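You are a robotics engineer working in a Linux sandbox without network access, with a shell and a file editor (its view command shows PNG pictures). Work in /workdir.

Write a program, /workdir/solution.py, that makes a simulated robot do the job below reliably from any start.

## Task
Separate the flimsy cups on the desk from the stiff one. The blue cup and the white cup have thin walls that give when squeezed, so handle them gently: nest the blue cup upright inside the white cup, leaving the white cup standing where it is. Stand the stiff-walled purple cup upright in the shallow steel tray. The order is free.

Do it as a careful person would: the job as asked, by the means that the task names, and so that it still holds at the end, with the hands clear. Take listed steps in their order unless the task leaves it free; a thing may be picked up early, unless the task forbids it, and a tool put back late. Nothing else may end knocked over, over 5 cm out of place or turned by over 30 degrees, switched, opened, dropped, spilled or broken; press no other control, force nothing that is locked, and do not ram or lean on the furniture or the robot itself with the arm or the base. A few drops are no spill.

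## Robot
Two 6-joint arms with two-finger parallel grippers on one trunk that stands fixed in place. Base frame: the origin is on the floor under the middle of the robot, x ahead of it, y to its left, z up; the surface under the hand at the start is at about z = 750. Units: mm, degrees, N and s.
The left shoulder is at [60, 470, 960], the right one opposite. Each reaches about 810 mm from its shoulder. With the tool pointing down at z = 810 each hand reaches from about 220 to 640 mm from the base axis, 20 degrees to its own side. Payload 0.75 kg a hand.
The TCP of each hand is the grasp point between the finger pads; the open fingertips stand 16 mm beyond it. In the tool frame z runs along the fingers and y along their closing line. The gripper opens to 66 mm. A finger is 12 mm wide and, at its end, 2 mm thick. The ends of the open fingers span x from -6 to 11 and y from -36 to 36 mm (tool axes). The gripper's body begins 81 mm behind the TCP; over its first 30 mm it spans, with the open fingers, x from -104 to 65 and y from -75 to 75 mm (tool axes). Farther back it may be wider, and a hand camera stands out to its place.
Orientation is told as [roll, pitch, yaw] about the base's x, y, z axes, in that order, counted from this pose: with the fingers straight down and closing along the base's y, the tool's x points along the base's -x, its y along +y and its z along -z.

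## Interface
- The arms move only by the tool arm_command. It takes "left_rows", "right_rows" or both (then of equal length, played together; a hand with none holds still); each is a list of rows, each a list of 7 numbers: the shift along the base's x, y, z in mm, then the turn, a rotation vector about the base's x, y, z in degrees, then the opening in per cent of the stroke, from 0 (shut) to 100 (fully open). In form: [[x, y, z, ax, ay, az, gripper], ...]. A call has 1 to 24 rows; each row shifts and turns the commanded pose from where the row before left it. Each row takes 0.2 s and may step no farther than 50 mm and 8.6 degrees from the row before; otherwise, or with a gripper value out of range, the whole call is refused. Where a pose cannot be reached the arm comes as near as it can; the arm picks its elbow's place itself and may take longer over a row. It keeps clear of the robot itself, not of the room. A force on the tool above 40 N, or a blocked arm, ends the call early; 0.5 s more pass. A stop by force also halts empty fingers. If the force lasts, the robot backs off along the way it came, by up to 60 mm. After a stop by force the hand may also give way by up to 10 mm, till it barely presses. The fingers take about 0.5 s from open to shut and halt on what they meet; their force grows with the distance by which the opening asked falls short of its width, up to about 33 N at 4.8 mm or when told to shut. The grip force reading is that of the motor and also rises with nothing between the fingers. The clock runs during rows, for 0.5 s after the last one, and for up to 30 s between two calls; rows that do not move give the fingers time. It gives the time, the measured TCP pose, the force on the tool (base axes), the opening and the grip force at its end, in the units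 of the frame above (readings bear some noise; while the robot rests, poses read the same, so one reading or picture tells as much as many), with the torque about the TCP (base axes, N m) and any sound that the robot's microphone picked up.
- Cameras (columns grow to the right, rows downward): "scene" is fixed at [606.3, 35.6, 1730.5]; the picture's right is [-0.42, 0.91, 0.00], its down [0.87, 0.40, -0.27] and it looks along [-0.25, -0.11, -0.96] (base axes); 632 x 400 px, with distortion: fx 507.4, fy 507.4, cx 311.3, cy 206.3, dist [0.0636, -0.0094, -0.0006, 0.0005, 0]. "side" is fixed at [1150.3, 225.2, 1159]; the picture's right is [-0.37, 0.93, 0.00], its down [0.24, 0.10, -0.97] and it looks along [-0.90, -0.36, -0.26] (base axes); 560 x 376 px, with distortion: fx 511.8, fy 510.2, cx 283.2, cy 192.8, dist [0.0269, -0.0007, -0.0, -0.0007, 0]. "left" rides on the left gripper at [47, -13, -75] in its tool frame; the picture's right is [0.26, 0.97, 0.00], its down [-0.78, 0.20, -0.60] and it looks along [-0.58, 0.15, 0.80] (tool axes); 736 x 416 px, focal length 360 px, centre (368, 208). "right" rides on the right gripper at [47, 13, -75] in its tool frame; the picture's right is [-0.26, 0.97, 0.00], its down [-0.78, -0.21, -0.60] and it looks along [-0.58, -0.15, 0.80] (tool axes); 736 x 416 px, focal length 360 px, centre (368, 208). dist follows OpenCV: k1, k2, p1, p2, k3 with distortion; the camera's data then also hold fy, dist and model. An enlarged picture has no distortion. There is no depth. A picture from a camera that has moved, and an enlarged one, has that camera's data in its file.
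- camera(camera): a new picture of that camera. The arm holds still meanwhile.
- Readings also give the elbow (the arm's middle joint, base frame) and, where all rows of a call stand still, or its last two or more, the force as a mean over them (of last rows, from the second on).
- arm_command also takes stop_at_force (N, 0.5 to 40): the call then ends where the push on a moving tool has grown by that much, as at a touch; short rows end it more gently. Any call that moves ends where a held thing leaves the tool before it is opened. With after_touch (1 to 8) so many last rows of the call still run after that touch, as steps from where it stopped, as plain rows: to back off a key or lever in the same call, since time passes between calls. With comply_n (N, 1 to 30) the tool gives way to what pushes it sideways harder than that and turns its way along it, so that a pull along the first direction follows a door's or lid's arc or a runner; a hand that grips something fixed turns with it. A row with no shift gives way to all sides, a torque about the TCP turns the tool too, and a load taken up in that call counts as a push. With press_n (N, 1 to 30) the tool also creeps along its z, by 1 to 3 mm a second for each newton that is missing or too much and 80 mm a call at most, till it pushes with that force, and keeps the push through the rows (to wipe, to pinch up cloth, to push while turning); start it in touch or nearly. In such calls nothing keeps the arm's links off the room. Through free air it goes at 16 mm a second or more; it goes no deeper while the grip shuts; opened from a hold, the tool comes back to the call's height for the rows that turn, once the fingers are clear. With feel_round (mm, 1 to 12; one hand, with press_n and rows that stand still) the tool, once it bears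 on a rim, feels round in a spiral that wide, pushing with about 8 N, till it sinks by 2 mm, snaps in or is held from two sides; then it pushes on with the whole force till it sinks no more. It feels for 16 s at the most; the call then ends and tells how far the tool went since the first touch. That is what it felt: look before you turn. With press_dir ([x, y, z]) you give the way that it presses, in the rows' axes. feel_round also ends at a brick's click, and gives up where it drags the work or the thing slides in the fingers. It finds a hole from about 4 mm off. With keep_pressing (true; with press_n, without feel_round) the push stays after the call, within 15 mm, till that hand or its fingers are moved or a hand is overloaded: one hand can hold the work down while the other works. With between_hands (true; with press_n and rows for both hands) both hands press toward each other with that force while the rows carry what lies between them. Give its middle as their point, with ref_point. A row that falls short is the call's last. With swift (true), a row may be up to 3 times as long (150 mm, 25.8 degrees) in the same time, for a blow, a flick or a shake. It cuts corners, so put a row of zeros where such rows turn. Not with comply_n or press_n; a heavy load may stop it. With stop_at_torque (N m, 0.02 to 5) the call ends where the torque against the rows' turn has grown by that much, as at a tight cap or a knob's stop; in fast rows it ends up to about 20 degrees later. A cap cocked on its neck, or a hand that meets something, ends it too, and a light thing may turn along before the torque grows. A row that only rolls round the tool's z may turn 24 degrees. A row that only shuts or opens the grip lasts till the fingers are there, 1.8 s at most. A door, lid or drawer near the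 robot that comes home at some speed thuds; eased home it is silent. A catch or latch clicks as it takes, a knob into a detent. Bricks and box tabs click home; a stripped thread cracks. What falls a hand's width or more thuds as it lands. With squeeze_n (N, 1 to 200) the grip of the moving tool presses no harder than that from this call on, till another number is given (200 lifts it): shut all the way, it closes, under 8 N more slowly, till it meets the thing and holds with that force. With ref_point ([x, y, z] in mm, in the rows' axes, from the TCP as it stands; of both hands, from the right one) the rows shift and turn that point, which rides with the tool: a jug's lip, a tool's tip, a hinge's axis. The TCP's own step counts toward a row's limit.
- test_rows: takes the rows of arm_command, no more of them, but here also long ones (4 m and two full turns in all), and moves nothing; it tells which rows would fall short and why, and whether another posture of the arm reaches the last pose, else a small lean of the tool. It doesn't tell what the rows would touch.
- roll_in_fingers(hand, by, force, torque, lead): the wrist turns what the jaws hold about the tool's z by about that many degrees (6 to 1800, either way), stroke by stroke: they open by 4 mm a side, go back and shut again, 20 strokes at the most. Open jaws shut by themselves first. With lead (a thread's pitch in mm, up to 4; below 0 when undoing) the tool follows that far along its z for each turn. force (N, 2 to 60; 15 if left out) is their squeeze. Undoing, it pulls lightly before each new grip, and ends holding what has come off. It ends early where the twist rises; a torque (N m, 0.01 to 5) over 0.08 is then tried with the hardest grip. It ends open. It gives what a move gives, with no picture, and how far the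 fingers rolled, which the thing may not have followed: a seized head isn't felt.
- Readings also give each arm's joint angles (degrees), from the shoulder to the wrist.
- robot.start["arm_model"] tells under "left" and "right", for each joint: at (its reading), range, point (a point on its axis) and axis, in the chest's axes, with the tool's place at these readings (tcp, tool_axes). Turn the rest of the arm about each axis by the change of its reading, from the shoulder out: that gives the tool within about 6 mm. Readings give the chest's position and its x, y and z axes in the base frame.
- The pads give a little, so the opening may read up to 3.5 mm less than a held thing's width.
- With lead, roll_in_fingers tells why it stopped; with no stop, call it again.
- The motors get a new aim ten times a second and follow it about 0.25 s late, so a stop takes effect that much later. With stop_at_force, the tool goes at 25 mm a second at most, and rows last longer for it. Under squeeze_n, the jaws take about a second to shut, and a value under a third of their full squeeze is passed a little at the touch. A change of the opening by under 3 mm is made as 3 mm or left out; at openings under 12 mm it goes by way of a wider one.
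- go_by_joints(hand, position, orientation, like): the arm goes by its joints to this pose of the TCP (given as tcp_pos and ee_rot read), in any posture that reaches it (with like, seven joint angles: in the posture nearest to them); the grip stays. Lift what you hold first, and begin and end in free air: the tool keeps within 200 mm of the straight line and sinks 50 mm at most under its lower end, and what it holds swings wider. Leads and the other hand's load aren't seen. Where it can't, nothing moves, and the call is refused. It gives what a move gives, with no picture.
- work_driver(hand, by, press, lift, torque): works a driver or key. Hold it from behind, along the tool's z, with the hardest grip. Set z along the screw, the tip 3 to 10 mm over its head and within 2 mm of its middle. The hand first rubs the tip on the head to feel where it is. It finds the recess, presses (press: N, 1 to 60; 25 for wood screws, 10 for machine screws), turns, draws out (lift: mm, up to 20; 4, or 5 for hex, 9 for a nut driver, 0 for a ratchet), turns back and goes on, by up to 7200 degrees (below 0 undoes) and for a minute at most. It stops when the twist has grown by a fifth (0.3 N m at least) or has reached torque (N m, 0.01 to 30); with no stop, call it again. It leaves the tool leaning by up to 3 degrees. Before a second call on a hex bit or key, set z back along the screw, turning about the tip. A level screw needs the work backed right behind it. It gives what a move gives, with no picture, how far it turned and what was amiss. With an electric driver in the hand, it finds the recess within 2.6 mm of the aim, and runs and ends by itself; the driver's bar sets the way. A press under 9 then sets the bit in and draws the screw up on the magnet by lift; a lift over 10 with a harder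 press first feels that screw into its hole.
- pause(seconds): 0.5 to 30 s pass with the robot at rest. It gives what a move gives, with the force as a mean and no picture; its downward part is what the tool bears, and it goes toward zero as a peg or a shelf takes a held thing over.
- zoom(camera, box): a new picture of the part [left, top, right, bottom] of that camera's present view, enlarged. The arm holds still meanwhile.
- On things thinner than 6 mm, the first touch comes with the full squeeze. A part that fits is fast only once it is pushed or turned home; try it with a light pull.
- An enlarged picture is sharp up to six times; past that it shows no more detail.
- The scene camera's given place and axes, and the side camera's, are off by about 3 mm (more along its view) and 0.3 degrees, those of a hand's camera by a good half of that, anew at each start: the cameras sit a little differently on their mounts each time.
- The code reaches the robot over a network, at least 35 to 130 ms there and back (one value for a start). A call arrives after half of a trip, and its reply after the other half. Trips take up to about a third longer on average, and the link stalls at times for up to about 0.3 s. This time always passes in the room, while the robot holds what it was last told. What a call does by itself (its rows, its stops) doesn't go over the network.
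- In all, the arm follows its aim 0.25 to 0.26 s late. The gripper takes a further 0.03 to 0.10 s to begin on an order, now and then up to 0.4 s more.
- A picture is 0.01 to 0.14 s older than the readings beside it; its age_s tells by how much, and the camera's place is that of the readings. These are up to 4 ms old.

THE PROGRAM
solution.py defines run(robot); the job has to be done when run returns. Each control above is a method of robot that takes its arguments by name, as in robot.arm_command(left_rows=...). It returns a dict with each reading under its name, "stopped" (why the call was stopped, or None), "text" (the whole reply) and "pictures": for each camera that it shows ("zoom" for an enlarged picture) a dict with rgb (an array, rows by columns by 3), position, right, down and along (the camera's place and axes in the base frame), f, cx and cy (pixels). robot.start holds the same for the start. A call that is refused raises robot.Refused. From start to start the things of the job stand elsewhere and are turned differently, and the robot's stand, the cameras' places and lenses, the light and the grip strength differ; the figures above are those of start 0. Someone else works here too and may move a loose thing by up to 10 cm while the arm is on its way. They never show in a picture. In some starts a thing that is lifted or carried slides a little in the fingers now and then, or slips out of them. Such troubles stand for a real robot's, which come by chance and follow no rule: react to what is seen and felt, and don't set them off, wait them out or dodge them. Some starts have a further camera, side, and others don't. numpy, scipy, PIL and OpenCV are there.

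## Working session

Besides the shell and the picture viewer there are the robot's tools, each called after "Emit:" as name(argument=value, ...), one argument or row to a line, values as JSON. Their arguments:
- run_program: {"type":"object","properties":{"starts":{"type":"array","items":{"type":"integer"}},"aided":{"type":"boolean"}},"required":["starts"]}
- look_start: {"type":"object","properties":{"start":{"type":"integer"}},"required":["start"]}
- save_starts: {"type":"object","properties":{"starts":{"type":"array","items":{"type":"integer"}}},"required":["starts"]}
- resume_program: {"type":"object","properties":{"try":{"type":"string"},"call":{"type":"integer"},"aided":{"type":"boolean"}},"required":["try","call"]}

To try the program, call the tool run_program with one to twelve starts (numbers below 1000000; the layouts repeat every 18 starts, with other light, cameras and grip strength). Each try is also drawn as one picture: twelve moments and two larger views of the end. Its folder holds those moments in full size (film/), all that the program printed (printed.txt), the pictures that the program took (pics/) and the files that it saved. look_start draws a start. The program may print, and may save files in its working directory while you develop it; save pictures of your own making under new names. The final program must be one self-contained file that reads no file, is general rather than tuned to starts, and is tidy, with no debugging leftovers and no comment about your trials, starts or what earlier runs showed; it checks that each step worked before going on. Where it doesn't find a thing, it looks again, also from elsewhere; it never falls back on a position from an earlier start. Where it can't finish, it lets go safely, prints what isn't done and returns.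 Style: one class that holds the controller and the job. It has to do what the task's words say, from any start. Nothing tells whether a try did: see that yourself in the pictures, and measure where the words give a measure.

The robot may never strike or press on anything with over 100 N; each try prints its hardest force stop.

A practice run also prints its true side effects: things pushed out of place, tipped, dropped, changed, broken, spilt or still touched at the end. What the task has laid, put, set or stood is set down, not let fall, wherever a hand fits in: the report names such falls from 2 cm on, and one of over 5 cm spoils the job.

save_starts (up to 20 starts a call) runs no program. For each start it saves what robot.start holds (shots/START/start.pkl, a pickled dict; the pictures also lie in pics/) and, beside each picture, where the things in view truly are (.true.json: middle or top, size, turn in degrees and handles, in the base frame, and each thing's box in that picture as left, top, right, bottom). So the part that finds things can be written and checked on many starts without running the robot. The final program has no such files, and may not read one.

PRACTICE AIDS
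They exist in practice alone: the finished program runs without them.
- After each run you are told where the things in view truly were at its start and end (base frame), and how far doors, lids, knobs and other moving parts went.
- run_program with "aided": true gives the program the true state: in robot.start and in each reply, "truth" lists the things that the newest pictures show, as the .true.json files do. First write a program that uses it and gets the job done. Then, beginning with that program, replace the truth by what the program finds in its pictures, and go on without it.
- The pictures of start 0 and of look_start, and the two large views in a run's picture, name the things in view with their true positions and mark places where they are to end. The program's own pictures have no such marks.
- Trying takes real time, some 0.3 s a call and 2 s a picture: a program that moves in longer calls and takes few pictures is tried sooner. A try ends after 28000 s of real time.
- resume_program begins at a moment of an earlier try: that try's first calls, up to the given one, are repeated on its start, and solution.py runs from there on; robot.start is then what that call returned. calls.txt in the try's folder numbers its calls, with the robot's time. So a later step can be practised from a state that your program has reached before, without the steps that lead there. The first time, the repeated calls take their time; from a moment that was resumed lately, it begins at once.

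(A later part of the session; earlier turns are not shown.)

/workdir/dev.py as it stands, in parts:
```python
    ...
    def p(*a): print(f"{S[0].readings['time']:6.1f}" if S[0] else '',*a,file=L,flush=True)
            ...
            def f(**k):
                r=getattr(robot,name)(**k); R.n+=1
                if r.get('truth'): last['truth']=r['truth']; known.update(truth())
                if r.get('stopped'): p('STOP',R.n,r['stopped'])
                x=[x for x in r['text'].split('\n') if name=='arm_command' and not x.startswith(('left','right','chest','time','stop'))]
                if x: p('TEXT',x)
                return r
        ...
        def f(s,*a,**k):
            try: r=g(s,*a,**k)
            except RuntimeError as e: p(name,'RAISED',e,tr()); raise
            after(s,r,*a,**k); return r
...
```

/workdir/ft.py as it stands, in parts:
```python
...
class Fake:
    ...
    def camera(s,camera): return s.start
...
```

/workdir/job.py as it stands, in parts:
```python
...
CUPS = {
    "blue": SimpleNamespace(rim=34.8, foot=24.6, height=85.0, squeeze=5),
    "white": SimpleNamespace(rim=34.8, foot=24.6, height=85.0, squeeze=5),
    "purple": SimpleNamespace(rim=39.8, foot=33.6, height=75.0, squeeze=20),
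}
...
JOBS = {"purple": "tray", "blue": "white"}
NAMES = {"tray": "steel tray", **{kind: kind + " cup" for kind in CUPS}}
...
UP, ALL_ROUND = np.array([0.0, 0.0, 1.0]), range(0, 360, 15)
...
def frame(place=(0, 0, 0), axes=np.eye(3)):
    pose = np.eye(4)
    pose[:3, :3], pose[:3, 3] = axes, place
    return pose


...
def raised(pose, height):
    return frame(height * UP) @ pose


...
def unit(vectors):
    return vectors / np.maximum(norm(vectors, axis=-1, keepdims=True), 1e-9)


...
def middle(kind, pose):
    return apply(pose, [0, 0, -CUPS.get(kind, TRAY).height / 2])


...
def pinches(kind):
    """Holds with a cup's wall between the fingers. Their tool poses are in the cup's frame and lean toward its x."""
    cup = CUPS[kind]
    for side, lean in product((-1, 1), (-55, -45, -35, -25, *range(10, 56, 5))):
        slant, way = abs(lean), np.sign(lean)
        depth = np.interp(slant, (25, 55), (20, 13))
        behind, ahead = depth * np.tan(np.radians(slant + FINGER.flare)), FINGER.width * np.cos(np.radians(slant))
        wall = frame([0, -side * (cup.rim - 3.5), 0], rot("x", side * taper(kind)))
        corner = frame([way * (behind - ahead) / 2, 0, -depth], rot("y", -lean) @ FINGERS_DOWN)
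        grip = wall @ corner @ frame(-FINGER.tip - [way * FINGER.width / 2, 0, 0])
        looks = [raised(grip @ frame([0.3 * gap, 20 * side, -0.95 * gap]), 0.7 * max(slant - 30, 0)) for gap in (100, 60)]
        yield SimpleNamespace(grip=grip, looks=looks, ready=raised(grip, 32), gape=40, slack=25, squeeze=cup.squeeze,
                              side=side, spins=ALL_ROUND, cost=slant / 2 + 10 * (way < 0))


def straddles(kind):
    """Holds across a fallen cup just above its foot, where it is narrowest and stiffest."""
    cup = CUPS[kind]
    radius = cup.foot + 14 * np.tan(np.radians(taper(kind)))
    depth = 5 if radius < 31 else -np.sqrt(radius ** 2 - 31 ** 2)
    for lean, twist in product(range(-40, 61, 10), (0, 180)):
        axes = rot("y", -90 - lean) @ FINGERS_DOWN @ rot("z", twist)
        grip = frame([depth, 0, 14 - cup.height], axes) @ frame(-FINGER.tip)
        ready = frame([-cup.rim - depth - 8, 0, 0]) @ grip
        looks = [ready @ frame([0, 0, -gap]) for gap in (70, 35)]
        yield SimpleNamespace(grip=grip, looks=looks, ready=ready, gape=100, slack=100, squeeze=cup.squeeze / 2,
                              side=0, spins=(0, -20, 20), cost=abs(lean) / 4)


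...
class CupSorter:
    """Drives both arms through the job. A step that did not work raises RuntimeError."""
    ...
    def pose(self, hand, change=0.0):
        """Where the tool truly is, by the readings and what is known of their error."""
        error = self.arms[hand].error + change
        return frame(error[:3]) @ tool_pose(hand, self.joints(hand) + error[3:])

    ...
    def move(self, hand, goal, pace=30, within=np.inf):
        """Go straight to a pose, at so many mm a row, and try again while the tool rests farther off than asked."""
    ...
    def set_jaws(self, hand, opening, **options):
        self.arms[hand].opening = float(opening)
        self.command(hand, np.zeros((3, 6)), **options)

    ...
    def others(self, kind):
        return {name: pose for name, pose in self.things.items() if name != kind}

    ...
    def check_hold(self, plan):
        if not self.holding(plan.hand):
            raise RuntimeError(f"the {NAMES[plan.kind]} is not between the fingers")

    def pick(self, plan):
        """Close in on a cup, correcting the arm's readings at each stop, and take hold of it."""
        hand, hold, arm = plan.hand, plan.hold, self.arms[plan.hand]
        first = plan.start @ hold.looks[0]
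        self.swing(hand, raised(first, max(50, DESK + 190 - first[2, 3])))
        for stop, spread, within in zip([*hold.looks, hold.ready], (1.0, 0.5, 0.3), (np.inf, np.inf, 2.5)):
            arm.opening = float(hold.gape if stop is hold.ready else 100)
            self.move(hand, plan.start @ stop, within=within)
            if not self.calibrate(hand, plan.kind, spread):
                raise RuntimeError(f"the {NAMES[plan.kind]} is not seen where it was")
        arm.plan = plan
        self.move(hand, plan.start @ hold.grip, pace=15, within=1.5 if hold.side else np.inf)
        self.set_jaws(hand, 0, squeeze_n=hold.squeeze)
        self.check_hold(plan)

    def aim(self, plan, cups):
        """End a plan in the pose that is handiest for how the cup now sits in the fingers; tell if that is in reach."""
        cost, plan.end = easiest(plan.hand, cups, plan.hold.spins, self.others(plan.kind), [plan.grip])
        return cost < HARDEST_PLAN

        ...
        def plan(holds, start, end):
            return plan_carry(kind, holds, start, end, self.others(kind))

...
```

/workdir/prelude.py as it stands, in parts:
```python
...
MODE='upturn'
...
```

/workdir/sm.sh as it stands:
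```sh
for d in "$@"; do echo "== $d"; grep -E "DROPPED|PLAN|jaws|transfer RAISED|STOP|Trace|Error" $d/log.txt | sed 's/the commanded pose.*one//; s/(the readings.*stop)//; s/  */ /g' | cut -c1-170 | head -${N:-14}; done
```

Emit:
run_program(
  starts=[203,205,207,209,211,212],
  aided=true,
)

```text
start 203: the program ran to its end; ended at 185 s after 241 calls; force stops 0; side effects: cup tipped; picture: runs/031_start203/film.png
truly, at the start (base frame, mm): rinse cup middle [609.0, -150.0, 793.0], turned 35.0 degrees; rinse cup middle [716.0, -148.0, 793.0], turned -15.0 degrees; mixer cup middle [655.0, 247.0, 788.0], turned 6.0 degrees; instrument tray top [572.0, 7.0, 753.0], turned -21.0 degrees; safety glasses middle [535.0, -705.0, 770.0], turned 115.0 degrees; instrument tray middle [572.0, 7.0, 759.0], turned -21.0 degrees
truly, at the end (base frame, mm): rinse cup middle [691.0, -53.0, 778.0], turned -5.0 degrees; rinse cup middle [717.0, -149.0, 793.0], turned -15.0 degrees; mixer cup middle [573.0, 6.0, 792.0], turned 35.0 degrees; instrument tray top [572.0, 7.0, 753.0], turned -21.0 degrees
truly, parts that move: desk phone zero key slides from 0 (shut) to 2 (open) mm: -0 at the start, -0 to -0 on the way, -0 at the end; desk phone nine key slides from 0 (shut) to 2 (open) mm: -0 at the start, -0 to -0 on the way, -0 at the end; wall spot switch turns from -9 (shut) to 9 (open) degrees: 9 at the start, 9 to 9 on the way, 9 at the end
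Starting over: the blue cup or the white cup is out of reach
Starting over: the blue cup or the white cup is out of reach
Starting over: the blue cup or the white cup is out of reach
Starting over: the blue cup or the white cup is out of reach
Starting over: the blue cup or the white cup is out of reach
Starting over: the blue cup or the white cup is out of reach
Starting over: the blue cup or the white cup is out of reach
Starting over: the blue cup or the white cup is out of reach
Starting over: the blue cup or the white cup is out of reach
Not done: the blue cup is not seen upright in the white cup.

start 205: the program ran to its end; ended at 337 s after 288 calls; force stops 0; side effects: cup tipped; picture: runs/031_start205/film.png
truly, at the start (base frame, mm): rinse cup middle [445.0, -240.0, 793.0], turned -2.0 degrees; rinse cup middle [626.0, -52.0, 793.0], turned -147.0 degrees; mixer cup middle [561.0, 153.0, 788.0], turned -143.0 degrees; instrument tray top [361.0, 49.0, 753.0], turned 165.0 degrees; instrument tray middle [361.0, 49.0, 759.0], turned 165.0 degrees
truly, at the end (base frame, mm): rinse cup middle [393.0, -220.0, 778.0], turned 143.0 degrees; rinse cup middle [626.0, -52.0, 793.0], turned -147.0 degrees; mixer cup middle [361.0, 49.0, 792.0], turned -160.0 degrees; instrument tray top [361.0, 49.0, 753.0], turned 165.0 degrees; sweet jar middle [589.0, 624.0, 936.0], turned -88.0 degrees
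truly, parts that move: desk phone zero key slides from 0 (shut) to 2 (open) mm: -0 at the start, -0 to -0 on the way, -0 at the end; desk phone nine key slides from 0 (shut) to 2 (open) mm: -0 at the start, -0 to -0 on the way, -0 at the end; cove light switch turns from -9 (shut) to 9 (open) degrees: 9 at the start, 9 to 9 on the way, 9 at the end
Starting over: the blue cup is not seen where it was
Starting over: the blue cup is not seen where it was
Starting over: the blue cup is not seen where it was
Starting over: the blue cup is not seen where it was
Starting over: the blue cup is not seen where it was
Starting over: the blue cup is not seen where it was
Starting over: the blue cup is not seen where it was
Starting over: the blue cup is not seen where it was
Starting over: the blue cup is not seen where it was
Not done: the blue cup is not seen upright in the white cup.

start 207: the program ran to its end; ended at 241 s after 211 calls; force stops 0; side effects: cup was pushed out of place; picture: runs/031_start207/film.png
truly, at the start (base frame, mm): rinse cup middle [560.0, 18.0, 793.0], turned 7.0 degrees; rinse cup middle [576.0, 162.0, 793.0], turned 3.0 degrees; mixer cup middle [412.0, 391.0, 788.0], turned -175.0 degrees; instrument tray top [351.0, 142.0, 753.0], turned 85.0 degrees; safety glasses middle [508.0, -632.0, 770.0], turned 113.0 degrees; instrument tray middle [351.0, 142.0, 759.0], turned 85.0 degrees; treatment plan sheet middle [587.0, -363.0, 750.0], its own corners [[465.0, -497.0, 750.0], [673.0, -523.0, 751.0], [710.0, -228.0, 751.0], [501.0, -202.0, 750.0]], 100% lying open; desk phone zero key middle [676.0, 434.0, 781.0], slid to -0.0 (shut 0.0, open 2.0); sweet jar middle [591.0, 724.0, 936.0], turned -87.0 degrees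; handset middle [680.0, 527.0, 808.0], turned -66.0 degrees
truly, at the end (base frame, mm): rinse cup middle [628.0, 143.0, 826.0], turned 111.0 degrees; rinse cup middle [628.0, 143.0, 793.0], turned 3.0 degrees; mixer cup middle [350.0, 142.0, 792.0], turned 155.0 degrees; instrument tray top [351.0, 142.0, 753.0], turned 85.0 degrees; instrument tray middle [351.0, 142.0, 759.0], turned 85.0 degrees
truly, parts that move: desk phone zero key slides from 0 (shut) to 2 (open) mm: -0 at the start, -0 to -0 on the way, -0 at the end; desk phone nine key slides from 0 (shut) to 2 (open) mm: -0 at the start, -0 to -0 on the way, -0 at the end; cove light switch turns from -9 (shut) to 9 (open) degrees: 9 at the start, 9 to 9 on the way, 9 at the end; wall spot switch turns from -9 (shut) to 9 (open) degrees: 9 at the start, 9 to 9 on the way, 9 at the end
Starting over: the white cup is not seen where it was

start 209: the program ran to its end; ended at 170 s after 155 calls; force stops 0; side effects: none; picture: runs/031_start209/film.png
truly, at the start (base frame, mm): rinse cup middle [684.0, -175.0, 793.0], turned -109.0 degrees; rinse cup middle [431.0, -122.0, 793.0], turned 157.0 degrees; mixer cup middle [606.0, 145.0, 788.0], turned -47.0 degrees; instrument tray top [380.0, 82.0, 753.0], turned -90.0 degrees; instrument tray middle [380.0, 82.0, 759.0], turned -90.0 degrees; safety glasses middle [511.0, -674.0, 770.0], turned 112.0 degrees
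truly, at the end (base frame, mm): rinse cup middle [429.0, -122.0, 827.0], turned -82.0 degrees; rinse cup middle [429.0, -122.0, 793.0], turned 158.0 degrees; mixer cup middle [386.0, 82.0, 792.0], turned -81.0 degrees; instrument tray top [380.0, 82.0, 753.0], turned -90.0 degrees
truly, parts that move: desk phone zero key slides from 0 (shut) to 2 (open) mm: -0 at the start, -0 to -0 on the way, -0 at the end; desk phone nine key slides from 0 (shut) to 2 (open) mm: -0 at the start, -0 to -0 on the way, -0 at the end

start 211: the program ran to its end; ended at 220 s after 194 calls; force stops 0; side effects: none; picture: runs/031_start211/film.png
truly, at the start (base frame, mm): rinse cup middle [500.0, -169.0, 793.0], turned -109.0 degrees; rinse cup middle [616.0, -199.0, 793.0], turned 80.0 degrees; mixer cup middle [645.0, 230.0, 788.0], turned -127.0 degrees; instrument tray top [452.0, 71.0, 753.0], turned 109.0 degrees; instrument tray middle [452.0, 71.0, 759.0], turned 109.0 degrees
truly, at the end (base frame, mm): rinse cup middle [616.0, -199.0, 826.0], turned -159.0 degrees; rinse cup middle [616.0, -199.0, 793.0], turned 83.0 degrees; mixer cup middle [452.0, 71.0, 792.0], turned -162.0 degrees; instrument tray top [452.0, 71.0, 753.0], turned 109.0 degrees
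truly, parts that move: desk phone zero key slides from 0 (shut) to 2 (open) mm: -0 at the start, -0 to -0 on the way, -0 at the end; desk phone nine key slides from 0 (shut) to 2 (open) mm: -0 at the start, -0 to -0 on the way, -0 at the end; cove light switch turns from -9 (shut) to 9 (open) degrees: 9 at the start, 9 to 9 on the way, 9 at the end; wall spot switch turns from -9 (shut) to 9 (open) degrees: 9 at the start, 9 to 9 on the way, 9 at the end

start 212: the program ran to its end; ended at 177 s after 162 calls; force stops 0; side effects: none; picture: runs/031_start212/film.png
truly, at the start (base frame, mm): rinse cup middle [628.0, -171.0, 793.0], turned -115.0 degrees; rinse cup middle [521.0, -154.0, 793.0], turned -114.0 degrees; mixer cup middle [411.0, 229.0, 788.0], turned -114.0 degrees; instrument tray top [383.0, -8.0, 753.0], turned -88.0 degrees; instrument tray middle [383.0, -8.0, 759.0], turned -88.0 degrees; treatment plan sheet middle [555.0, -476.0, 750.0], its own corners [[420.0, -598.0, 750.0], [625.0, -644.0, 751.0], [690.0, -355.0, 751.0], [485.0, -308.0, 750.0]], 100% lying open
truly, at the end (base frame, mm): rinse cup middle [520.0, -155.0, 826.0], turned -102.0 degrees; rinse cup middle [520.0, -155.0, 793.0], turned -112.0 degrees; mixer cup middle [381.0, -8.0, 792.0], turned 38.0 degrees; instrument tray top [383.0, -8.0, 753.0], turned -88.0 degrees
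truly, parts that move: desk phone zero key slides from 0 (shut) to 2 (open) mm: -0 at the start, -0 to -0 on the way, -0 at the end; desk phone nine key slides from 0 (shut) to 2 (open) mm: -0 at the start, -0 to -0 on the way, -0 at the end
```

```bash
cd /workdir && N=14 sh sm.sh runs/031_start20[57] runs/031_start211; grep -h "upturn cost" runs/031*/log.txt; awk '/PLAN blue/{f++} f==1' runs/031_start205/log.txt | sed 's/  */ /g' | cut -c1-170 | grep -v "cal l\|white\|purple\|tray" | head -12
```

```text
== runs/031_start205
 25.3 jaws r 0 6.3 7.6 B[443, -237, 794]t1y-7 
 34.4 jaws r 40 26.1 0.0 B[402, -231, 779]t83y134 
 38.1 jaws r 40 26.1 0.0 B[393, -220, 778]t84y143 
 38.1 DROPPED 
 67.0 PLAN purple tray left side -1 lean 11 cost 6 [560.4 153.3 787.5] [0. 0. 1.] -> [359.1 51.2 790.5] [0. 0. 1.]
 95.7 jaws l 0 3.6 20.4 P[571, 150, 789]t2y-128 
 109.6 jaws l 25 16.5 0.0 P[361, 49, 792]t0y-160 
 121.5 PLAN blue desk right side 0 lean 90 cost 3 [ 391.4 -218.1 780.7] [-0.8 -0.6 0.1] -> [ 391.4 -218.1 779.5] [ 0.5 -0.9 0.1]
 138.7 transfer RAISED the blue cup is not seen where it was 
 144.8 PLAN blue desk right side 0 lean 90 cost 3 [ 391.4 -218.1 780.7] [-0.8 -0.6 0.1] -> [ 391.4 -218.1 779.5] [ 0.5 -0.9 0.1]
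 161.5 transfer RAISED the blue cup is not seen where it was 
 167.8 PLAN blue desk right side 0 lean 90 cost 3 [ 391.4 -218.1 780.7] [-0.8 -0.6 0.1] -> [ 391.4 -218.1 779.5] [ 0.5 -0.9 0.1]
 183.9 transfer RAISED the blue cup is not seen where it was 
 189.8 PLAN blue desk right side 0 lean 90 cost 3 [ 391.4 -218.1 780.7] [-0.8 -0.6 0.1] -> [ 391.4 -218.1 779.5] [ 0.5 -0.9 0.1]
== runs/031_start207
 26.2 jaws l 0 3.7 7.4 B[558, 13, 796]t6y6 
 33.7 jaws l 40 26.7 0.1 B[419, 93, 795]t60y44 
 37.6 jaws l 40 26.7 0.1 B[509, 182, 778]t84y-156 W[577, 163, 793]t0y3 
 37.6 DROPPED 
 54.8 PLAN purple tray left side -1 lean 11 cost 6 [407.2 395.5 787.6] [0. 0. 1.] -> [344.6 147.4 790.5] [0. 0. 1.]
 80.7 jaws l 0 3.0 20.1 P[410, 387, 788]t0y-179 
 98.0 jaws l 25 16.1 0.1 
 108.8 PLAN blue white left side 1 lean 40 cost 33 [502.2 187.3 782. ] [-0.4 0.9 0.2] -> [571. 166.6 825.5] [0. 0. 1.]
 137.8 jaws l 0 6.7 7.4 B[510, 183, 778]t84y-158 
 148.6 transfer RAISED the white cup is not seen where it was 
 150.2 jaws l 0.0 3.9 7.1 W[617, 151, 793]t0y-11 
 163.2 jaws l 25 17.0 0.2 B[522, 26, 795]t11y61 
 174.3 PLAN blue white left side -1 lean 31 cost 16 [521.9 28.9 792.5] [-0. -0. 1.] -> [615.5 143.9 825.5] [0. 0. 1.]
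 202.9 jaws l 0 3.9 6.9 B[527, 18, 796]t7y63 
== runs/031_start211
 24.5 jaws r 0 3.4 6.6 B[502, -164, 795]t5y-114 
 31.2 jaws r 40 26.2 0.0 B[556, -66, 779]t84y-172 
 35.0 jaws r 40 26.2 0.0 B[557, -66, 778]t84y-171 
 35.0 DROPPED 
 47.5 PLAN purple tray left side -1 lean 21 cost 12 [645.9 228.2 787.5] [0. 0. 1.] -> [451.3 69.7 790.5] [0. 0. 1.]
 75.2 jaws l 0 4.1 16.4 P[651, 228, 788]t0y-119 
 90.3 jaws l 25 17.0 0.1 P[452, 71, 792]t0y-162 
 101.0 PLAN blue desk right side 0 lean 90 cost 7 [556.4 -67.7 779.8] [0.2 1. 0.1] -> [ 451.8 -180. 779.5] [ 0.5 -0.9 0.1]
 124.0 jaws r 0 49.3 2.5 B[557, -65, 778]t84y-170 
 141.4 jaws r 100 65.6 0.1 B[459, -178, 779]t84y51 
 150.6 PLAN blue white right side 1 lean 50 cost 34 [ 458.4 -179.2 780.8] [ 0.5 -0.8 0.1] -> [ 614.6 -200.9 825.5] [0. 0. 1.]
 175.7 jaws r 0 7.5 3.6 B[459, -179, 779]t83y56 
 205.1 jaws r 25 16.3 0.0 B[616, -199, 826]t0y-159 W[616, -199, 793]t0y83 
  44.5 upturn cost 163.61864840217302
  45.4 upturn cost 41.39736437243448
  44.9 upturn cost 303.1333191720257
  45.2 upturn cost 232.9791196658992
  39.3 upturn cost 168.71354218124804
  37.9 upturn cost 17.535123001727648
 121.5 PLAN blue desk right side 0 lean 90 cost 3 [ 391.4 -218.1 780.7] [-0.8 -0.6 0.1] -> [ 391.4 -218.1 779.5] [ 0.5 -0.9 0.1]
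 137.3 swing c119 r [ 425.8 -195.1 956.2] err [ -4.6 0.5 -10.1] q [37 25 77 0 84 4] op 66.0 0.1 
 138.7 move c120 r [ 425.8 -195.1 906.2] err [-0.6 3.7 -0.9] q [37 27 81 1 77 3] op 66.0 0.0 
 138.7 cal r ('blue', 1.0) False [0. 0. 0. 0. 0. 0. 0. 0. 0.]
 138.7 transfer RAISED the blue cup is not seen where it was 
 139.8 swing c121 r [ 425.2 -191.4 940. ] err [ 3.1 -1. -0.9] q [37 26 76 1 83 2] op 66.0 0.0 
 140.8 swing c122 l [ 271.8 392.9 1093.8] err [-0.5 2.3 -1.3] q [-20 -25 108 0 97 0] op 65.7 0.1 
 144.8 swing c123 r [ 271.8 -392.9 1093.8] err [ 0. -1.5 13.3] q [ 20 -26 106 0 98 0] op 66.0 0.0 
 144.8 f52 c129 blue step [14. 16.4 -0.7 0. 0. -0. ] hits 32 share 0.22 mid [ 404. -208.6 791.8] tilt 0.0 
 144.8 f53 c130 blue step [-35.9 -4. 1.7 0. 0. -0. ] hits 34 share 0.24 mid [ 404.1 -209. 794.2] tilt 0.0 
 144.8 f54 c131 blue step [ 6.2 12.9 0.9 0. 0. 0. ] hits 10 share 0.00 mid [741.2 147.9 793.4] tilt 0.0 
 144.8 f55 c132 blue step [-15.1 45.4 0.3 0. 0. 0. ] hits 22 share 0.15 mid [ 379.9 -229.6 792.8] tilt 0.0 
```

```bash
cd /workdir && awk '$1>=202' runs/031_start207/log.txt | grep -E "WATCH|move|jaws" | sed 's/  */ /g; s/grip \[[^]]*\]//' | cut -c1-170 | head -12; python3 - <<'EOF'
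s=open('job.py').read()
def rep(a,b):
    global s
    assert s.count(a)==1,(s.count(a),a); s=s.replace(a,b)
rep('''        yield SimpleNamespace(grip=grip, looks=looks, ready=raised(grip, 32), gape=40, slack=25, squeeze=cup.squeeze,
''','''        ready = raised(grip, 32)
        yield SimpleNamespace(grip=grip, looks=[*looks, ready], ready=ready, gape=40, slack=25, squeeze=cup.squeeze,
''')
rep("looks = [ready @ frame([0, 0, -gap]) for gap in (70, 35)]","looks = [frame([-10, 0, -cup.height / 2], axes) @ frame([28, 0, -gap]) for gap in (120, 90)]")
rep('''        for stop, spread, within in zip([*hold.looks, hold.ready], (1.0, 0.5, 0.3), (np.inf, np.inf, 2.5)):
''','''        for stop, spread, within in zip(hold.looks, (1.0, 0.5, 0.3), (np.inf, np.inf, 2.5)):
''')
rep('''        arm.plan = plan
        self.move(hand, plan.start @ hold.grip''','''        if stop is not hold.ready:
            self.move(hand, plan.start @ hold.ready, within=2.5)
        arm.plan = plan
        self.move(hand, plan.start @ hold.grip''')
rep('''        self.set_jaws(hand, 0, squeeze_n=hold.squeeze)
        self.check_hold(plan)
''','''        self.set_jaws(hand, 0, squeeze_n=hold.squeeze)
        self.check_hold(plan)
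        for kind in CUPS.keys() & self.others(plan.kind).keys():
            away = (middle(plan.kind, plan.start) - middle(kind, self.things[kind])) * [1, 1, 0]
            if norm(away) < 95:  # a cup that rises straight up would catch under this neighbour's rim
                self.move(hand, frame(25 * unit(away) + 15 * UP) @ self.pose(hand), pace=10)
''')
open('job.py','w').write(s)
EOF
```

```text
 202.9 jaws l 0 3.9 6.9 B[527, 18, 796]t7y63 
 205.6 move c179 l [543.8 52.1 940.6] err [-0.1 1.7 0.4] q [-38 42 53 -10 56 2] op 3.7 2.5 B[531, 19, 902]t8y67 
 208.2 move c180 l [624.7 173.7 940.6] err [ 0.7 -0.2 5.5] q [-27 41 54 0 54 -17] op 3.7 2.3 B[629, 135, 908]t9y93 
 208.2 WATCH blue [622.4 139.8 908.2] 8.6  true [ 7. -4. 115.] ERR [-0.1 -0.2 0.6]
 211.1 move c184 l [625.4 173.5 940.7] err [1.8 0.9 2.6] q [-27 41 55 0 53 -17] op 3.7 2.0 B[631, 136, 905]t9y93 
 212.9 move c185 l [615.1 174.8 940.7] err [-0.4 2.9 -2. ] q [-30 48 41 9 72 -35] op 3.7 3.1 B[623, 144, 898]t1y109 
 212.9 WATCH blue [615.9 147.5 898.7] 1.1  true [ 1. 4. 105.] ERR [-0.6 -0.5 1.1]
 215.4 move c188 l [615.3 174.2 925.5] err [-0.6 0.4 0.7] q [-30 50 40 9 72 -35] op 3.7 2.5 B[622, 141, 885]t0y109 
 215.4 WATCH blue [615.2 144.3 885.4] 0.3  true [ 0. 1. 92.] ERR [-0.3 -0.7 0.9]
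 218.1 move c191 l [615.3 174.1 910.3] err [ 0.9 -1.7 0.7] q [-30 50 41 9 70 -35] op 3.7 2.2 B[623, 138, 870]t0y108 
 218.1 WATCH blue [616.3 142.5 869.6] 0.4  true [ 1. -1. 77.] ERR [-0.2 -0.5 0.1]
 221.5 move c195 l [615.3 174.2 882.7] err [ 0.2 -1.3 -2.2] q [-30 51 46 8 64 -36] op 2.8 4.2 B[624, 140, 838]t4y110 W[624, 141, 793]t0y5 
```

Emit:
run_program(
  starts=[205,212],
  aided=true,
)

```text
start 205: the program ran to its end; ended at 277 s after 215 calls; force stops 0; side effects: none; picture: runs/032_start205/film.png
truly, at the start (base frame, mm): rinse cup middle [445.0, -240.0, 793.0], turned -2.0 degrees; rinse cup middle [626.0, -52.0, 793.0], turned -147.0 degrees; mixer cup middle [561.0, 153.0, 788.0], turned -143.0 degrees; instrument tray top [361.0, 49.0, 753.0], turned 165.0 degrees; instrument tray middle [361.0, 49.0, 759.0], turned 165.0 degrees
truly, at the end (base frame, mm): rinse cup middle [627.0, -52.0, 826.0], turned 72.0 degrees; rinse cup middle [627.0, -52.0, 793.0], turned -146.0 degrees; mixer cup middle [361.0, 49.0, 792.0], turned -169.0 degrees; instrument tray top [361.0, 49.0, 753.0], turned 165.0 degrees; sweet jar middle [589.0, 624.0, 936.0], turned -88.0 degrees
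truly, parts that move: desk phone nine key slides from 0 (shut) to 2 (open) mm: -0 at the start, -0 to -0 on the way, -0 at the end; desk phone zero key slides from 0 (shut) to 2 (open) mm: -0 at the start, -0 to -0 on the way, -0 at the end; cove light switch turns from -9 (shut) to 9 (open) degrees: 9 at the start, 9 to 9 on the way, 9 at the end

start 212: the program ran to its end; ended at 243 s after 199 calls; force stops 0; side effects: none; picture: runs/032_start212/film.png
truly, at the start (base frame, mm): rinse cup middle [628.0, -171.0, 793.0], turned -115.0 degrees; rinse cup middle [521.0, -154.0, 793.0], turned -114.0 degrees; mixer cup middle [411.0, 229.0, 788.0], turned -114.0 degrees; instrument tray top [383.0, -8.0, 753.0], turned -88.0 degrees; instrument tray middle [383.0, -8.0, 759.0], turned -88.0 degrees; treatment plan sheet middle [555.0, -476.0, 750.0], its own corners [[420.0, -598.0, 750.0], [625.0, -644.0, 751.0], [690.0, -355.0, 751.0], [485.0, -308.0, 750.0]], 100% lying open
truly, at the end (base frame, mm): rinse cup middle [521.0, -154.0, 826.0], turned -94.0 degrees; rinse cup middle [521.0, -154.0, 793.0], turned -120.0 degrees; mixer cup middle [382.0, -6.0, 792.0], turned -81.0 degrees; instrument tray top [383.0, -8.0, 753.0], turned -88.0 degrees
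truly, parts that move: desk phone zero key slides from 0 (shut) to 2 (open) mm: -0 at the start, -0 to -0 on the way, -0 at the end; desk phone nine key slides from 0 (shut) to 2 (open) mm: -0 at the start, -0 to -0 on the way, -0 at the end
```

```bash
cd /workdir && N=24 sh sm.sh runs/032*;  grep -h "upturn cost" runs/032*/log.txt
```

```text
== runs/032_start205
 24.5 jaws r 0 7.3 7.1 B[445, -240, 793]t1y-3 
 33.9 jaws r 40 26.1 0.1 B[372, -254, 779]t83y131 
 37.6 jaws r 40 26.1 0.0 B[342, -205, 778]t84y-71 
 37.6 DROPPED 
 66.5 jaws r 0 51.8 2.8 B[341, -203, 778]t83y-70 
 81.2 jaws r 100 65.7 0.0 B[524, -19, 793]t180y-69 
 82.9 DROPPED upturned 
 91.6 PLAN purple tray left side -1 lean 11 cost 6 [560.4 153.3 787.5] [0. 0. 1.] -> [359. 51.3 790.5] [0. 0. 1.]
 116.5 jaws l 0 4.0 20.3 P[566, 151, 788]t0y-135 
 130.8 jaws l 25 16.2 0.1 P[361, 49, 792]t0y-169 
 142.7 PLAN blue desk left side 0 lean 120 cost 43 [522.6 -18.7 792.6] [-0. 0. -1.] -> [522.6 -18.7 779.5] [-0. -1. 0.1]
 169.8 jaws l 0 51.2 3.6 B[520, -20, 794]t180y-70 
 190.2 jaws l 100 66.0 0.1 B[512, -14, 779]t83y-24 
 198.9 PLAN blue white right side -1 lean 50 cost 40 [509.3 -13.5 780. ] [-0. -1. 0.1] -> [624.4 -52.1 825.5] [0. 0. 1.]
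 225.5 jaws r 0 5.6 7.2 B[512, -13, 779]t82y-30 
 261.8 jaws r 25 16.5 0.1 B[627, -52, 826]t0y72 
== runs/032_start212
 23.6 jaws l 0 3.8 20.1 P[409, 225, 788]t0y-115 
 30.0 jaws l 40 26.9 0.0 P[434, 200, 786]t86y176 
 33.6 jaws l 40 26.9 0.1 P[433, 202, 786]t87y171 
 33.6 DROPPED 
 57.4 jaws l 0 59.5 9.7 P[431, 203, 786]t87y170 
 73.1 jaws l 100 65.5 0.1 P[526, 4, 788]t180y-159 
 74.6 DROPPED upturned 
 81.9 PLAN purple desk right side 0 lean 130 cost 20 [530.3 4.3 787.5] [ 0. 0. -1.] -> [ 407.9 -180. 786.6] [ 0.5 -0.9 0.1]
 101.8 jaws r 0 59.8 8.3 P[528, 8, 788]t179y-160 
 117.9 jaws r 100 65.8 0.4 P[400, -181, 786]t87y39 
 126.7 PLAN purple tray right side 1 lean 50 cost 36 [ 405.3 -177.4 788.1] [ 0.5 -0.9 0. ] -> [387.9 -5.8 790.5] [0. 0. 1.]
 151.7 jaws r 0 5.2 20.2 P[406, -181, 788]t89y27 
 175.7 jaws r 25 16.1 0.0 P[382, -6, 792]t0y-81 
 187.5 PLAN blue white right side 1 lean 26 cost 14 [ 631.7 -169.9 792.5] [-0. 0. 1.] -> [ 525. -152.9 825.5] [0. 0. 1.]
 211.4 jaws r 0 5.2 5.2 B[630, -168, 793]t0y-118 
 229.4 jaws r 25 16.4 0.0 W[521, -154, 793]t0y-120 
  44.9 upturn cost 55.22319132668599
  39.5 upturn cost 19.28718466162541
```

```bash
cd /workdir; cat >> prelude.py <<'EOF'
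    if MODE=='moved':
        done=set(); C=job.CupSorter
        def shift(k):
            a=rng.uniform(0,6.28); d=rng.choice([12,22,35,70]); p('DROPPED moved',k,d); return frame([d*np.cos(a),d*np.sin(a),0])
        nc,pk=C.next_carry,C.pick
        def next_carry(s,k):
            if k not in done and n%3<2:
                done.add(k); w=JOBS[k] if n%3 else k; s.things[w]=shift(w)@s.things[w]
            return nc(s,k)
        def pick(s,pl):
            pk(s,pl)
            if pl.kind not in done:
                done.add(pl.kind); w=JOBS[pl.kind]; f=shift(w); s.things[w]=f@s.things[w]; pl.end=f@pl.end
        C.next_carry,C.pick=next_carry,pick
    if MODE=='blind':
        C=job.CupSorter; ins=C.inspect; hid=list(NAMES)[n%4]; p('DROPPED blind',hid)
        def inspect(s,c,k,g,sp):
            if c=='scene' and k==hid and (k in('tray','white') or not any(a.plan and a.plan.kind==k for a in s.arms.values()) and k not in seen):
                return SimpleNamespace(share=0,hits=0,pose=g)
            if c=='scene': seen.add(k)
            return ins(s,c,k,g,sp)
        seen=set(); C.inspect=inspect
EOF
sed -i "s/^MODE=.*/MODE='moved'/" prelude.py
```

```text
(no output)
```

Emit:
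run_program(
  starts=[400,401,402,403,404,405],
  aided=true,
)

```text
start 400: the program ran to its end; ended at 137 s after 136 calls; force stops 0; side effects: none; picture: runs/033_start400/film.png
truly, at the start (base frame, mm): rinse cup middle [469.0, -115.0, 793.0], turned 21.0 degrees; rinse cup middle [631.0, 110.0, 793.0], turned 11.0 degrees; mixer cup middle [526.0, 254.0, 788.0], turned 159.0 degrees; instrument tray top [427.0, 77.0, 753.0], turned -84.0 degrees; instrument tray middle [427.0, 77.0, 759.0], turned -84.0 degrees
truly, at the end (base frame, mm): rinse cup middle [630.0, 108.0, 825.0], turned 7.0 degrees; rinse cup middle [630.0, 107.0, 793.0], turned 10.0 degrees; mixer cup middle [430.0, 75.0, 792.0], turned 151.0 degrees; instrument tray top [427.0, 77.0, 753.0], turned -84.0 degrees
truly, parts that move: desk phone zero key slides from 0 (shut) to 2 (open) mm: -0 at the start, -0 to -0 on the way, -0 at the end; desk phone nine key slides from 0 (shut) to 2 (open) mm: -0 at the start, -0 to -0 on the way, -0 at the end; cove light switch turns from -9 (shut) to 9 (open) degrees: 9 at the start, 9 to 9 on the way, 9 at the end; wall spot switch turns from -9 (shut) to 9 (open) degrees: 9 at the start, 9 to 9 on the way, 9 at the end
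Starting over: the steel tray is not seen where it was
Starting over: the white cup is not seen where it was

start 401: the program ran to its end; ended at 218 s after 184 calls; force stops 0; side effects: none; picture: runs/033_start401/film.png
truly, at the start (base frame, mm): rinse cup middle [609.0, -150.0, 793.0], turned 35.0 degrees; rinse cup middle [716.0, -148.0, 793.0], turned -15.0 degrees; mixer cup middle [655.0, 247.0, 788.0], turned 6.0 degrees; instrument tray top [572.0, 7.0, 753.0], turned -21.0 degrees; safety glasses middle [535.0, -705.0, 770.0], turned 115.0 degrees
truly, at the end (base frame, mm): rinse cup middle [716.0, -150.0, 825.0], turned -21.0 degrees; rinse cup middle [716.0, -150.0, 793.0], turned -15.0 degrees; mixer cup middle [569.0, -5.0, 792.0], turned 15.0 degrees; instrument tray top [572.0, 7.0, 753.0], turned -21.0 degrees; sweet jar middle [571.0, 653.0, 936.0], turned -85.0 degrees
truly, parts that move: desk phone zero key slides from 0 (shut) to 2 (open) mm: -0 at the start, -0 to -0 on the way, -0 at the end; desk phone nine key slides from 0 (shut) to 2 (open) mm: -0 at the start, -0 to -0 on the way, -0 at the end; cove light switch turns from -9 (shut) to 9 (open) degrees: 9 at the start, 9 to 9 on the way, 9 at the end; wall spot switch turns from -9 (shut) to 9 (open) degrees: 9 at the start, 9 to 9 on the way, 9 at the end; shelf light switch turns from -9 (shut) to 9 (open) degrees: 9 at the start, 9 to 9 on the way, 9 at the end
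Starting over: the blue cup is not seen where it was
Starting over: the white cup is not seen where it was

start 402: the program ran to its end; ended at 192 s after 167 calls; force stops 0; side effects: none; picture: runs/033_start402/film.png
truly, at the start (base frame, mm): rinse cup middle [673.0, -156.0, 793.0], turned 163.0 degrees; rinse cup middle [519.0, -176.0, 793.0], turned -83.0 degrees; mixer cup middle [514.0, 263.0, 788.0], turned -102.0 degrees; instrument tray top [357.0, 90.0, 753.0], turned -76.0 degrees; instrument tray middle [357.0, 90.0, 759.0], turned -76.0 degrees; safety glasses middle [531.0, -721.0, 770.0], turned 114.0 degrees
truly, at the end (base frame, mm): rinse cup middle [524.0, -174.0, 828.0], turned 155.0 degrees; rinse cup middle [524.0, -174.0, 793.0], turned -81.0 degrees; mixer cup middle [367.0, 93.0, 792.0], turned -122.0 degrees; instrument tray top [357.0, 90.0, 753.0], turned -76.0 degrees
truly, parts that move: desk phone zero key slides from 0 (shut) to 2 (open) mm: -0 at the start, -0 to -0 on the way, -0 at the end; desk phone nine key slides from 0 (shut) to 2 (open) mm: -0 at the start, -0 to -0 on the way, -0 at the end
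Starting over: the white cup is not seen where it was
Starting over: stopped in row 8 (right hand): the held thing left the tool; the commanded pose is now the measured one

start 403: the program ran to its end; ended at 175 s after 145 calls; force stops 0; side effects: none; picture: runs/033_start403/film.png
truly, at the start (base frame, mm): rinse cup middle [445.0, -240.0, 793.0], turned -2.0 degrees; rinse cup middle [626.0, -52.0, 793.0], turned -147.0 degrees; mixer cup middle [561.0, 153.0, 788.0], turned -143.0 degrees; instrument tray top [361.0, 49.0, 753.0], turned 165.0 degrees; instrument tray middle [361.0, 49.0, 759.0], turned 165.0 degrees
truly, at the end (base frame, mm): rinse cup middle [630.0, -49.0, 825.0], turned -132.0 degrees; rinse cup middle [630.0, -49.0, 793.0], turned -141.0 degrees; mixer cup middle [366.0, 55.0, 792.0], turned 177.0 degrees; instrument tray top [361.0, 49.0, 753.0], turned 165.0 degrees; sweet jar middle [589.0, 624.0, 936.0], turned -88.0 degrees
truly, parts that move: desk phone zero key slides from 0 (shut) to 2 (open) mm: -0 at the start, -0 to -0 on the way, -0 at the end; desk phone nine key slides from 0 (shut) to 2 (open) mm: -0 at the start, -0 to -0 on the way, -0 at the end; cove light switch turns from -9 (shut) to 9 (open) degrees: 9 at the start, 9 to 9 on the way, 9 at the end

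start 404: the program ran to its end; ended at 295 s after 249 calls; force stops 0; side effects: none; picture: runs/033_start404/film.png
truly, at the start (base frame, mm): rinse cup middle [451.0, -209.0, 793.0], turned -42.0 degrees; rinse cup middle [675.0, -163.0, 793.0], turned -95.0 degrees; mixer cup middle [561.0, 223.0, 788.0], turned -28.0 degrees; instrument tray top [512.0, 79.0, 753.0], turned 179.0 degrees; instrument tray middle [512.0, 79.0, 759.0], turned 179.0 degrees
truly, at the end (base frame, mm): rinse cup middle [676.0, -164.0, 825.0], turned 91.0 degrees; rinse cup middle [676.0, -164.0, 793.0], turned -95.0 degrees; mixer cup middle [510.0, 78.0, 792.0], turned 15.0 degrees; instrument tray top [512.0, 79.0, 753.0], turned 179.0 degrees
truly, parts that move: desk phone zero key slides from 0 (shut) to 2 (open) mm: -0 at the start, -0 to -0 on the way, -0 at the end; desk phone nine key slides from 0 (shut) to 2 (open) mm: -0 at the start, -0 to -0 on the way, -0 at the end; cove light switch turns from -9 (shut) to 9 (open) degrees: 9 at the start, 9 to 9 on the way, 9 at the end; wall spot switch turns from -9 (shut) to 9 (open) degrees: 9 at the start, 9 to 9 on the way, 9 at the end
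Starting over: the steel tray is not seen where it was
Starting over: the white cup is not seen where it was
Starting over: the blue cup could not be lined up with its place

start 405: the program ran to its end; ended at 132 s after 124 calls; force stops 0; side effects: none; picture: runs/033_start405/film.png
truly, at the start (base frame, mm): rinse cup middle [560.0, 18.0, 793.0], turned 7.0 degrees; rinse cup middle [576.0, 162.0, 793.0], turned 3.0 degrees; mixer cup middle [412.0, 391.0, 788.0], turned -175.0 degrees; instrument tray top [351.0, 142.0, 753.0], turned 85.0 degrees; safety glasses middle [508.0, -632.0, 770.0], turned 113.0 degrees; sweet jar middle [592.0, 724.0, 936.0], turned -87.0 degrees; treatment plan sheet middle [587.0, -363.0, 750.0], its own corners [[464.0, -497.0, 750.0], [673.0, -523.0, 751.0], [709.0, -229.0, 751.0], [501.0, -203.0, 750.0]], 100% lying open; handset middle [680.0, 527.0, 808.0], turned -66.0 degrees
truly, at the end (base frame, mm): rinse cup middle [576.0, 159.0, 828.0], turned -11.0 degrees; rinse cup middle [576.0, 159.0, 793.0], turned 3.0 degrees; mixer cup middle [352.0, 143.0, 792.0], turned 154.0 degrees; instrument tray top [351.0, 142.0, 753.0], turned 85.0 degrees; instrument tray middle [351.0, 142.0, 759.0], turned 85.0 degrees
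truly, parts that move: desk phone zero key slides from 0 (shut) to 2 (open) mm: -0 at the start, -0 to -0 on the way, -0 at the end; desk phone nine key slides from 0 (shut) to 2 (open) mm: -0 at the start, -0 to -0 on the way, -0 at the end; cove light switch turns from -9 (shut) to 9 (open) degrees: 9 at the start, 9 to 9 on the way, 9 at the end; wall spot switch turns from -9 (shut) to 9 (open) degrees: 9 at the start, 9 to 9 on the way, 9 at the end
Starting over: the white cup is not seen where it was
```

```bash
cd /workdir && for d in runs/033*; do echo $d; grep -E "DROPPED|transfer RAISED|jaws . 25|STOP" $d/log.txt | sed 's/  */ /g' | cut -c1-100; done
```

```text
runs/033_start400
 6.4 DROPPED moved tray 22
 12.6 transfer RAISED the steel tray is not seen where it was 
 55.3 jaws l 25 16.9 0.1 P[430, 75, 792]t0y151 
 65.9 DROPPED moved white 35
 72.8 transfer RAISED the white cup is not seen where it was 
 122.7 jaws l 25 16.7 0.0 B[630, 108, 825]t0y7 W[630, 107, 793]t0y10 
runs/033_start401
 29.4 DROPPED moved tray 12
 50.1 jaws l 25 16.0 0.0 P[569, -5, 792]t0y15 
 81.0 transfer RAISED the blue cup is not seen where it was 
 117.5 DROPPED moved white 22
 124.2 transfer RAISED the white cup is not seen where it was 
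 142.4 jaws r 25 16.4 0.0 B[613, -137, 793]t2y30 
 202.5 jaws r 25 16.4 0.0 B[716, -150, 825]t0y-21 W[716, -150, 793]t0y-15 
runs/033_start402
 8.4 DROPPED moved purple 12
 52.8 jaws l 25 16.1 0.0 
 64.6 DROPPED moved blue 70
 72.2 transfer RAISED the white cup is not seen where it was 
 105.0 STOP 94 stopped in row 8 (right hand): the held thing left the tool; the commanded pose is no
 107.6 transfer RAISED stopped in row 8 (right hand): the held thing left the tool; the commanded po
 110.2 jaws r 25 16.1 0.0 
 178.3 jaws r 25 16.4 0.1 B[523, -176, 828]t2y154 W[523, -175, 794]t2y-81 
runs/033_start403
 6.9 DROPPED moved tray 12
 49.3 jaws l 25 16.3 0.1 
 61.0 DROPPED moved white 70
 101.3 jaws r 25 16.3 0.1 B[380, -119, 793]t0y-7 
 158.9 jaws r 25 16.3 0.1 B[628, -50, 826]t2y-132 W[629, -49, 793]t2y-141 
runs/033_start404
 30.4 DROPPED moved tray 35
 34.5 transfer RAISED the steel tray is not seen where it was 
 45.0 jaws l 25 17.0 0.0 P[567, 220, 788]t0y-18 
 91.2 jaws l 25 16.8 0.1 P[510, 78, 792]t0y15 
 125.8 DROPPED moved white 22
 136.1 transfer RAISED the white cup is not seen where it was 
 154.6 jaws r 25 16.8 0.0 B[443, -194, 794]t4y-51 
 202.0 transfer RAISED the blue cup could not be lined up with its place 
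 219.2 jaws r 25 16.8 0.2 B[443, -192, 793]t0y-145 
 280.0 jaws r 25 16.3 0.0 B[676, -164, 825]t0y91 W[676, -164, 793]t0y-95 
runs/033_start405
 5.9 DROPPED moved purple 12
 45.7 jaws l 25 16.4 0.1 P[352, 143, 792]t0y154 
 56.6 DROPPED moved blue 12
 63.1 transfer RAISED the white cup is not seen where it was 
 117.6 jaws l 25 16.8 0.1 B[576, 159, 828]t0y-11 W[576, 159, 793]t0y3 
```

```bash
cd /workdir && awk '$1>=78 && $1<=111' runs/033_start402/log.txt | grep -E "PLAN|jaws|STOP|move" | sed 's/  */ /g' | cut -c1-170 | tail -7; echo; awk '$1>=70 && $1<=81.5' runs/033_start401/log.txt | sed 's/  */ /g' | cut -c1-170 | tail -9; echo; awk '$1>=185 && $1<=203' runs/033_start404/log.txt | grep -E "PLAN|jaws|WATCH|move" | sed 's/  */ /g' | cut -c1-190 | tail -6; grep PLAN runs/033_start40[124]/log.txt | cut -c15-90
```

```text
 98.5 move c88 r [ 679.1 -181.2 866.9] err [-1.1 -0.2 -3.4] q [24 51 56 1 33 14] op 25.9 0.0 
 102.6 move c92 r [ 679.1 -181.2 834.9] err [-0.1 0.8 -0.9] q [24 54 56 -1 30 16] op 25.9 0.0 
 105.0 jaws r 0 5.2 4.3 B[676, -153, 793]t0y154 
 105.0 STOP 94 stopped in row 8 (right hand): the held thing left the tool; the commanded pose is now the measured one
 107.6 move RAISED stopped in row 8 (right hand): the held thing left the tool; the commanded pose is now the measured one B[682, -150, 793]t0y144 
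 108.8 jaws r 0.0 0.0 18.9 
 110.2 jaws r 25 16.1 0.0 

 76.0 move c67 r [ 579.6 -244.8 885.9] err [ 3. -2.8 -0.3] q [ 9 34 91 74 47 -101] op 65.9 0.1 
 76.0 f31 c68 blue step [ 0.3 12.5 1.7 0.5 0.3 2.1] hits 96 share 0.97 mid [ 602.5 -139.2 795.3] tilt 0.7 
 76.0 cal r ('blue', 1.0) True [-0.7 -2. -0.2 -1.3 0. 0.2 -0.2 -0.3 -0.5]
 77.9 move c69 r [ 595.8 -210.4 874.1] err [ 0. -1.7 -4. ] q [ 14 40 85 74 44 -97] op 65.9 0.1 
 77.9 f32 c70 blue step [ 1.6 -0.5 -0.7 -0.1 -0.1 -0.6] hits 92 share 0.96 mid [ 612. -156.7 791.9] tilt 0.2 
 77.9 cal r ('blue', 0.5) True [-2.6 -2.7 0. -1. -0.1 0.3 -0. -0.6 -0.3]
 81.0 move c72 r [ 637.8 -167.9 868.5] err [-0.6 1.9 1.2] q [ 18 50 65 65 45 -83] op 26.1 0.1 
 81.0 cal r ('blue', 0.3) False [-2.6 -2.7 0. -1. -0.1 0.3 -0. -0.6 -0.3]
 81.0 transfer RAISED the blue cup is not seen where it was 

 185.3 move c158 r [ 467.3 -189.2 866.9] err [-0.3 1.3 -1.7] q [ 20 38 80 43 72 -103] op 37.6 0.1 
 189.2 move c162 r [ 467.3 -189.2 834.9] err [ 0.4 -0.1 -1.3] q [ 20 42 80 43 70 -106] op 25.5 0.0 
 191.6 jaws r 0 5.4 6.7 B[436, -190, 797]t9y-59 
 194.1 move c164 r [ 468. -189.3 942. ] err [1.8 1.1 0.4] q [ 20 33 73 41 82 -95] op 5.4 6.6 B[437, -189, 907]t9y-59 
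 202.0 move c167 r [ 671.9 -202.3 942. ] err [-0.9 0.7 -0. ] q [ 28 43 55 -17 43 39] op 3.1 3.6 B[684, -157, 903]t16y-179 
 202.0 WATCH blue [ 679.8 -164. 902.8] 15.5 grip [ 1.9 -35.7 -0.6] true [ 9. 6. 110.] ERR [-0.3 0.9 0.2]
401/log.txt:   8.3 PLAN purple tray left side -1 lean 45 cost 31 [652.6 239.
401/log.txt:  61.1 PLAN blue white right side 1 lean 55 cost 44 [ 608.8 -155
401/log.txt:  91.6 PLAN blue white right side 1 lean 55 cost 44 [ 608.8 -155
401/log.txt: 154.8 PLAN blue white right side 1 lean 55 cost 44 [ 612.  -142
402/log.txt:   8.4 PLAN purple tray left side -1 lean 11 cost 6 [506.6 281.1
402/log.txt:  64.6 PLAN blue white right side -1 lean 50 cost 48 [673.8 -81.
402/log.txt:  80.3 PLAN blue white right side 1 lean 40 cost 27 [ 670.1 -151
402/log.txt: 120.7 PLAN blue white right side 1 lean 40 cost 28 [ 679.3 -145
404/log.txt:   6.4 PLAN purple tray left side -1 lean 11 cost 8 [555.8 213.6
404/log.txt:  55.5 PLAN purple tray left side -1 lean 11 cost 8 [562.3 210.9
404/log.txt: 102.3 PLAN blue white right side 1 lean 40 cost 29 [ 447.2 -217
404/log.txt: 165.8 PLAN blue white right side 1 lean 40 cost 29 [ 438.1 -200
404/log.txt: 229.7 PLAN blue white right side 1 lean 40 cost 29 [ 439.7 -200
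```

```bash
cd /workdir && grep -h -B1 "0.3) True" runs/02[39]*/log.txt runs/03*/log.txt | grep -oE "hits [0-9]+" | cut -d' ' -f2 | sort -n | head -12 | tr '\n' ' '; cat > solution.py <<'EOF'
import sys,os; sys.path.insert(0,'/workdir')
from job import *
def run(robot):
    n=int(open('/workdir/cnt').read()); open('/workdir/cnt','w').write(str(n+1)); sq=[5,10,200][n%3]
    s=CupSorter(robot); h='right'
    def st(): 
        t=robot.camera(camera='scene')['truth'][0]
        return f"{s.readings[h+'_opening']}/{s.readings[h+'_grasp_force']} z{t['centre'][2]:.0f} t{t['tilt']}"
    s.set_jaws(h,0,squeeze_n=sq); o=[sq,st()]; p=s.pose(h)
    try:
        for z in (107,30,107,30,107):
            s.move(h,raised(p,z),pace=20); o.append(st())
    except RuntimeError as e: o.append(str(e)[:20])
    print(*o,sep=' | ')
EOF
echo 0 > cnt
```

```text
35 35 36 37 37 38 38 39 39 40 40 40 
```

Emit:
resume_program(
  try="033_start402",
  call=92,
  aided=true,
)

```text
start 402: the program ran to its end; ended at 108 s after 6 calls; force stops 0; side effects: none; picture: runs/034_start402/film.png
truly, at the start (base frame, mm): rinse cup middle [673.0, -156.0, 793.0], turned 163.0 degrees; rinse cup middle [519.0, -176.0, 793.0], turned -83.0 degrees; mixer cup middle [514.0, 263.0, 788.0], turned -102.0 degrees; instrument tray top [357.0, 90.0, 753.0], turned -76.0 degrees; instrument tray middle [357.0, 90.0, 759.0], turned -76.0 degrees; safety glasses middle [531.0, -721.0, 770.0], turned 114.0 degrees
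truly, at the end (base frame, mm): rinse cup middle [675.0, -158.0, 793.0], turned 157.0 degrees; rinse cup middle [519.0, -176.0, 793.0], turned -83.0 degrees; mixer cup middle [367.0, 93.0, 792.0], turned -122.0 degrees; instrument tray top [357.0, 90.0, 753.0], turned -76.0 degrees; instrument tray middle [357.0, 90.0, 759.0], turned -76.0 degrees; treatment plan sheet middle [606.0, -451.0, 750.0], its own corners [[486.0, -587.0, 750.0], [695.0, -610.0, 751.0], [727.0, -315.0, 751.0], [518.0, -292.0, 750.0]], 100% lying open; pen middle [739.0, 127.0, 755.0], turned -21.0 degrees; desk phone zero key middle [684.0, 347.0, 781.0], slid to -0.0 (shut 0.0, open 2.0)
truly, parts that move: desk phone zero key slides from 0 (shut) to 2 (open) mm: -0 at the start, -0 to -0 on the way, -0 at the end; desk phone nine key slides from 0 (shut) to 2 (open) mm: -0 at the start, -0 to -0 on the way, -0 at the end
5 | 5.2/4.0 z793 t1 | stopped in row 7 (ri
```

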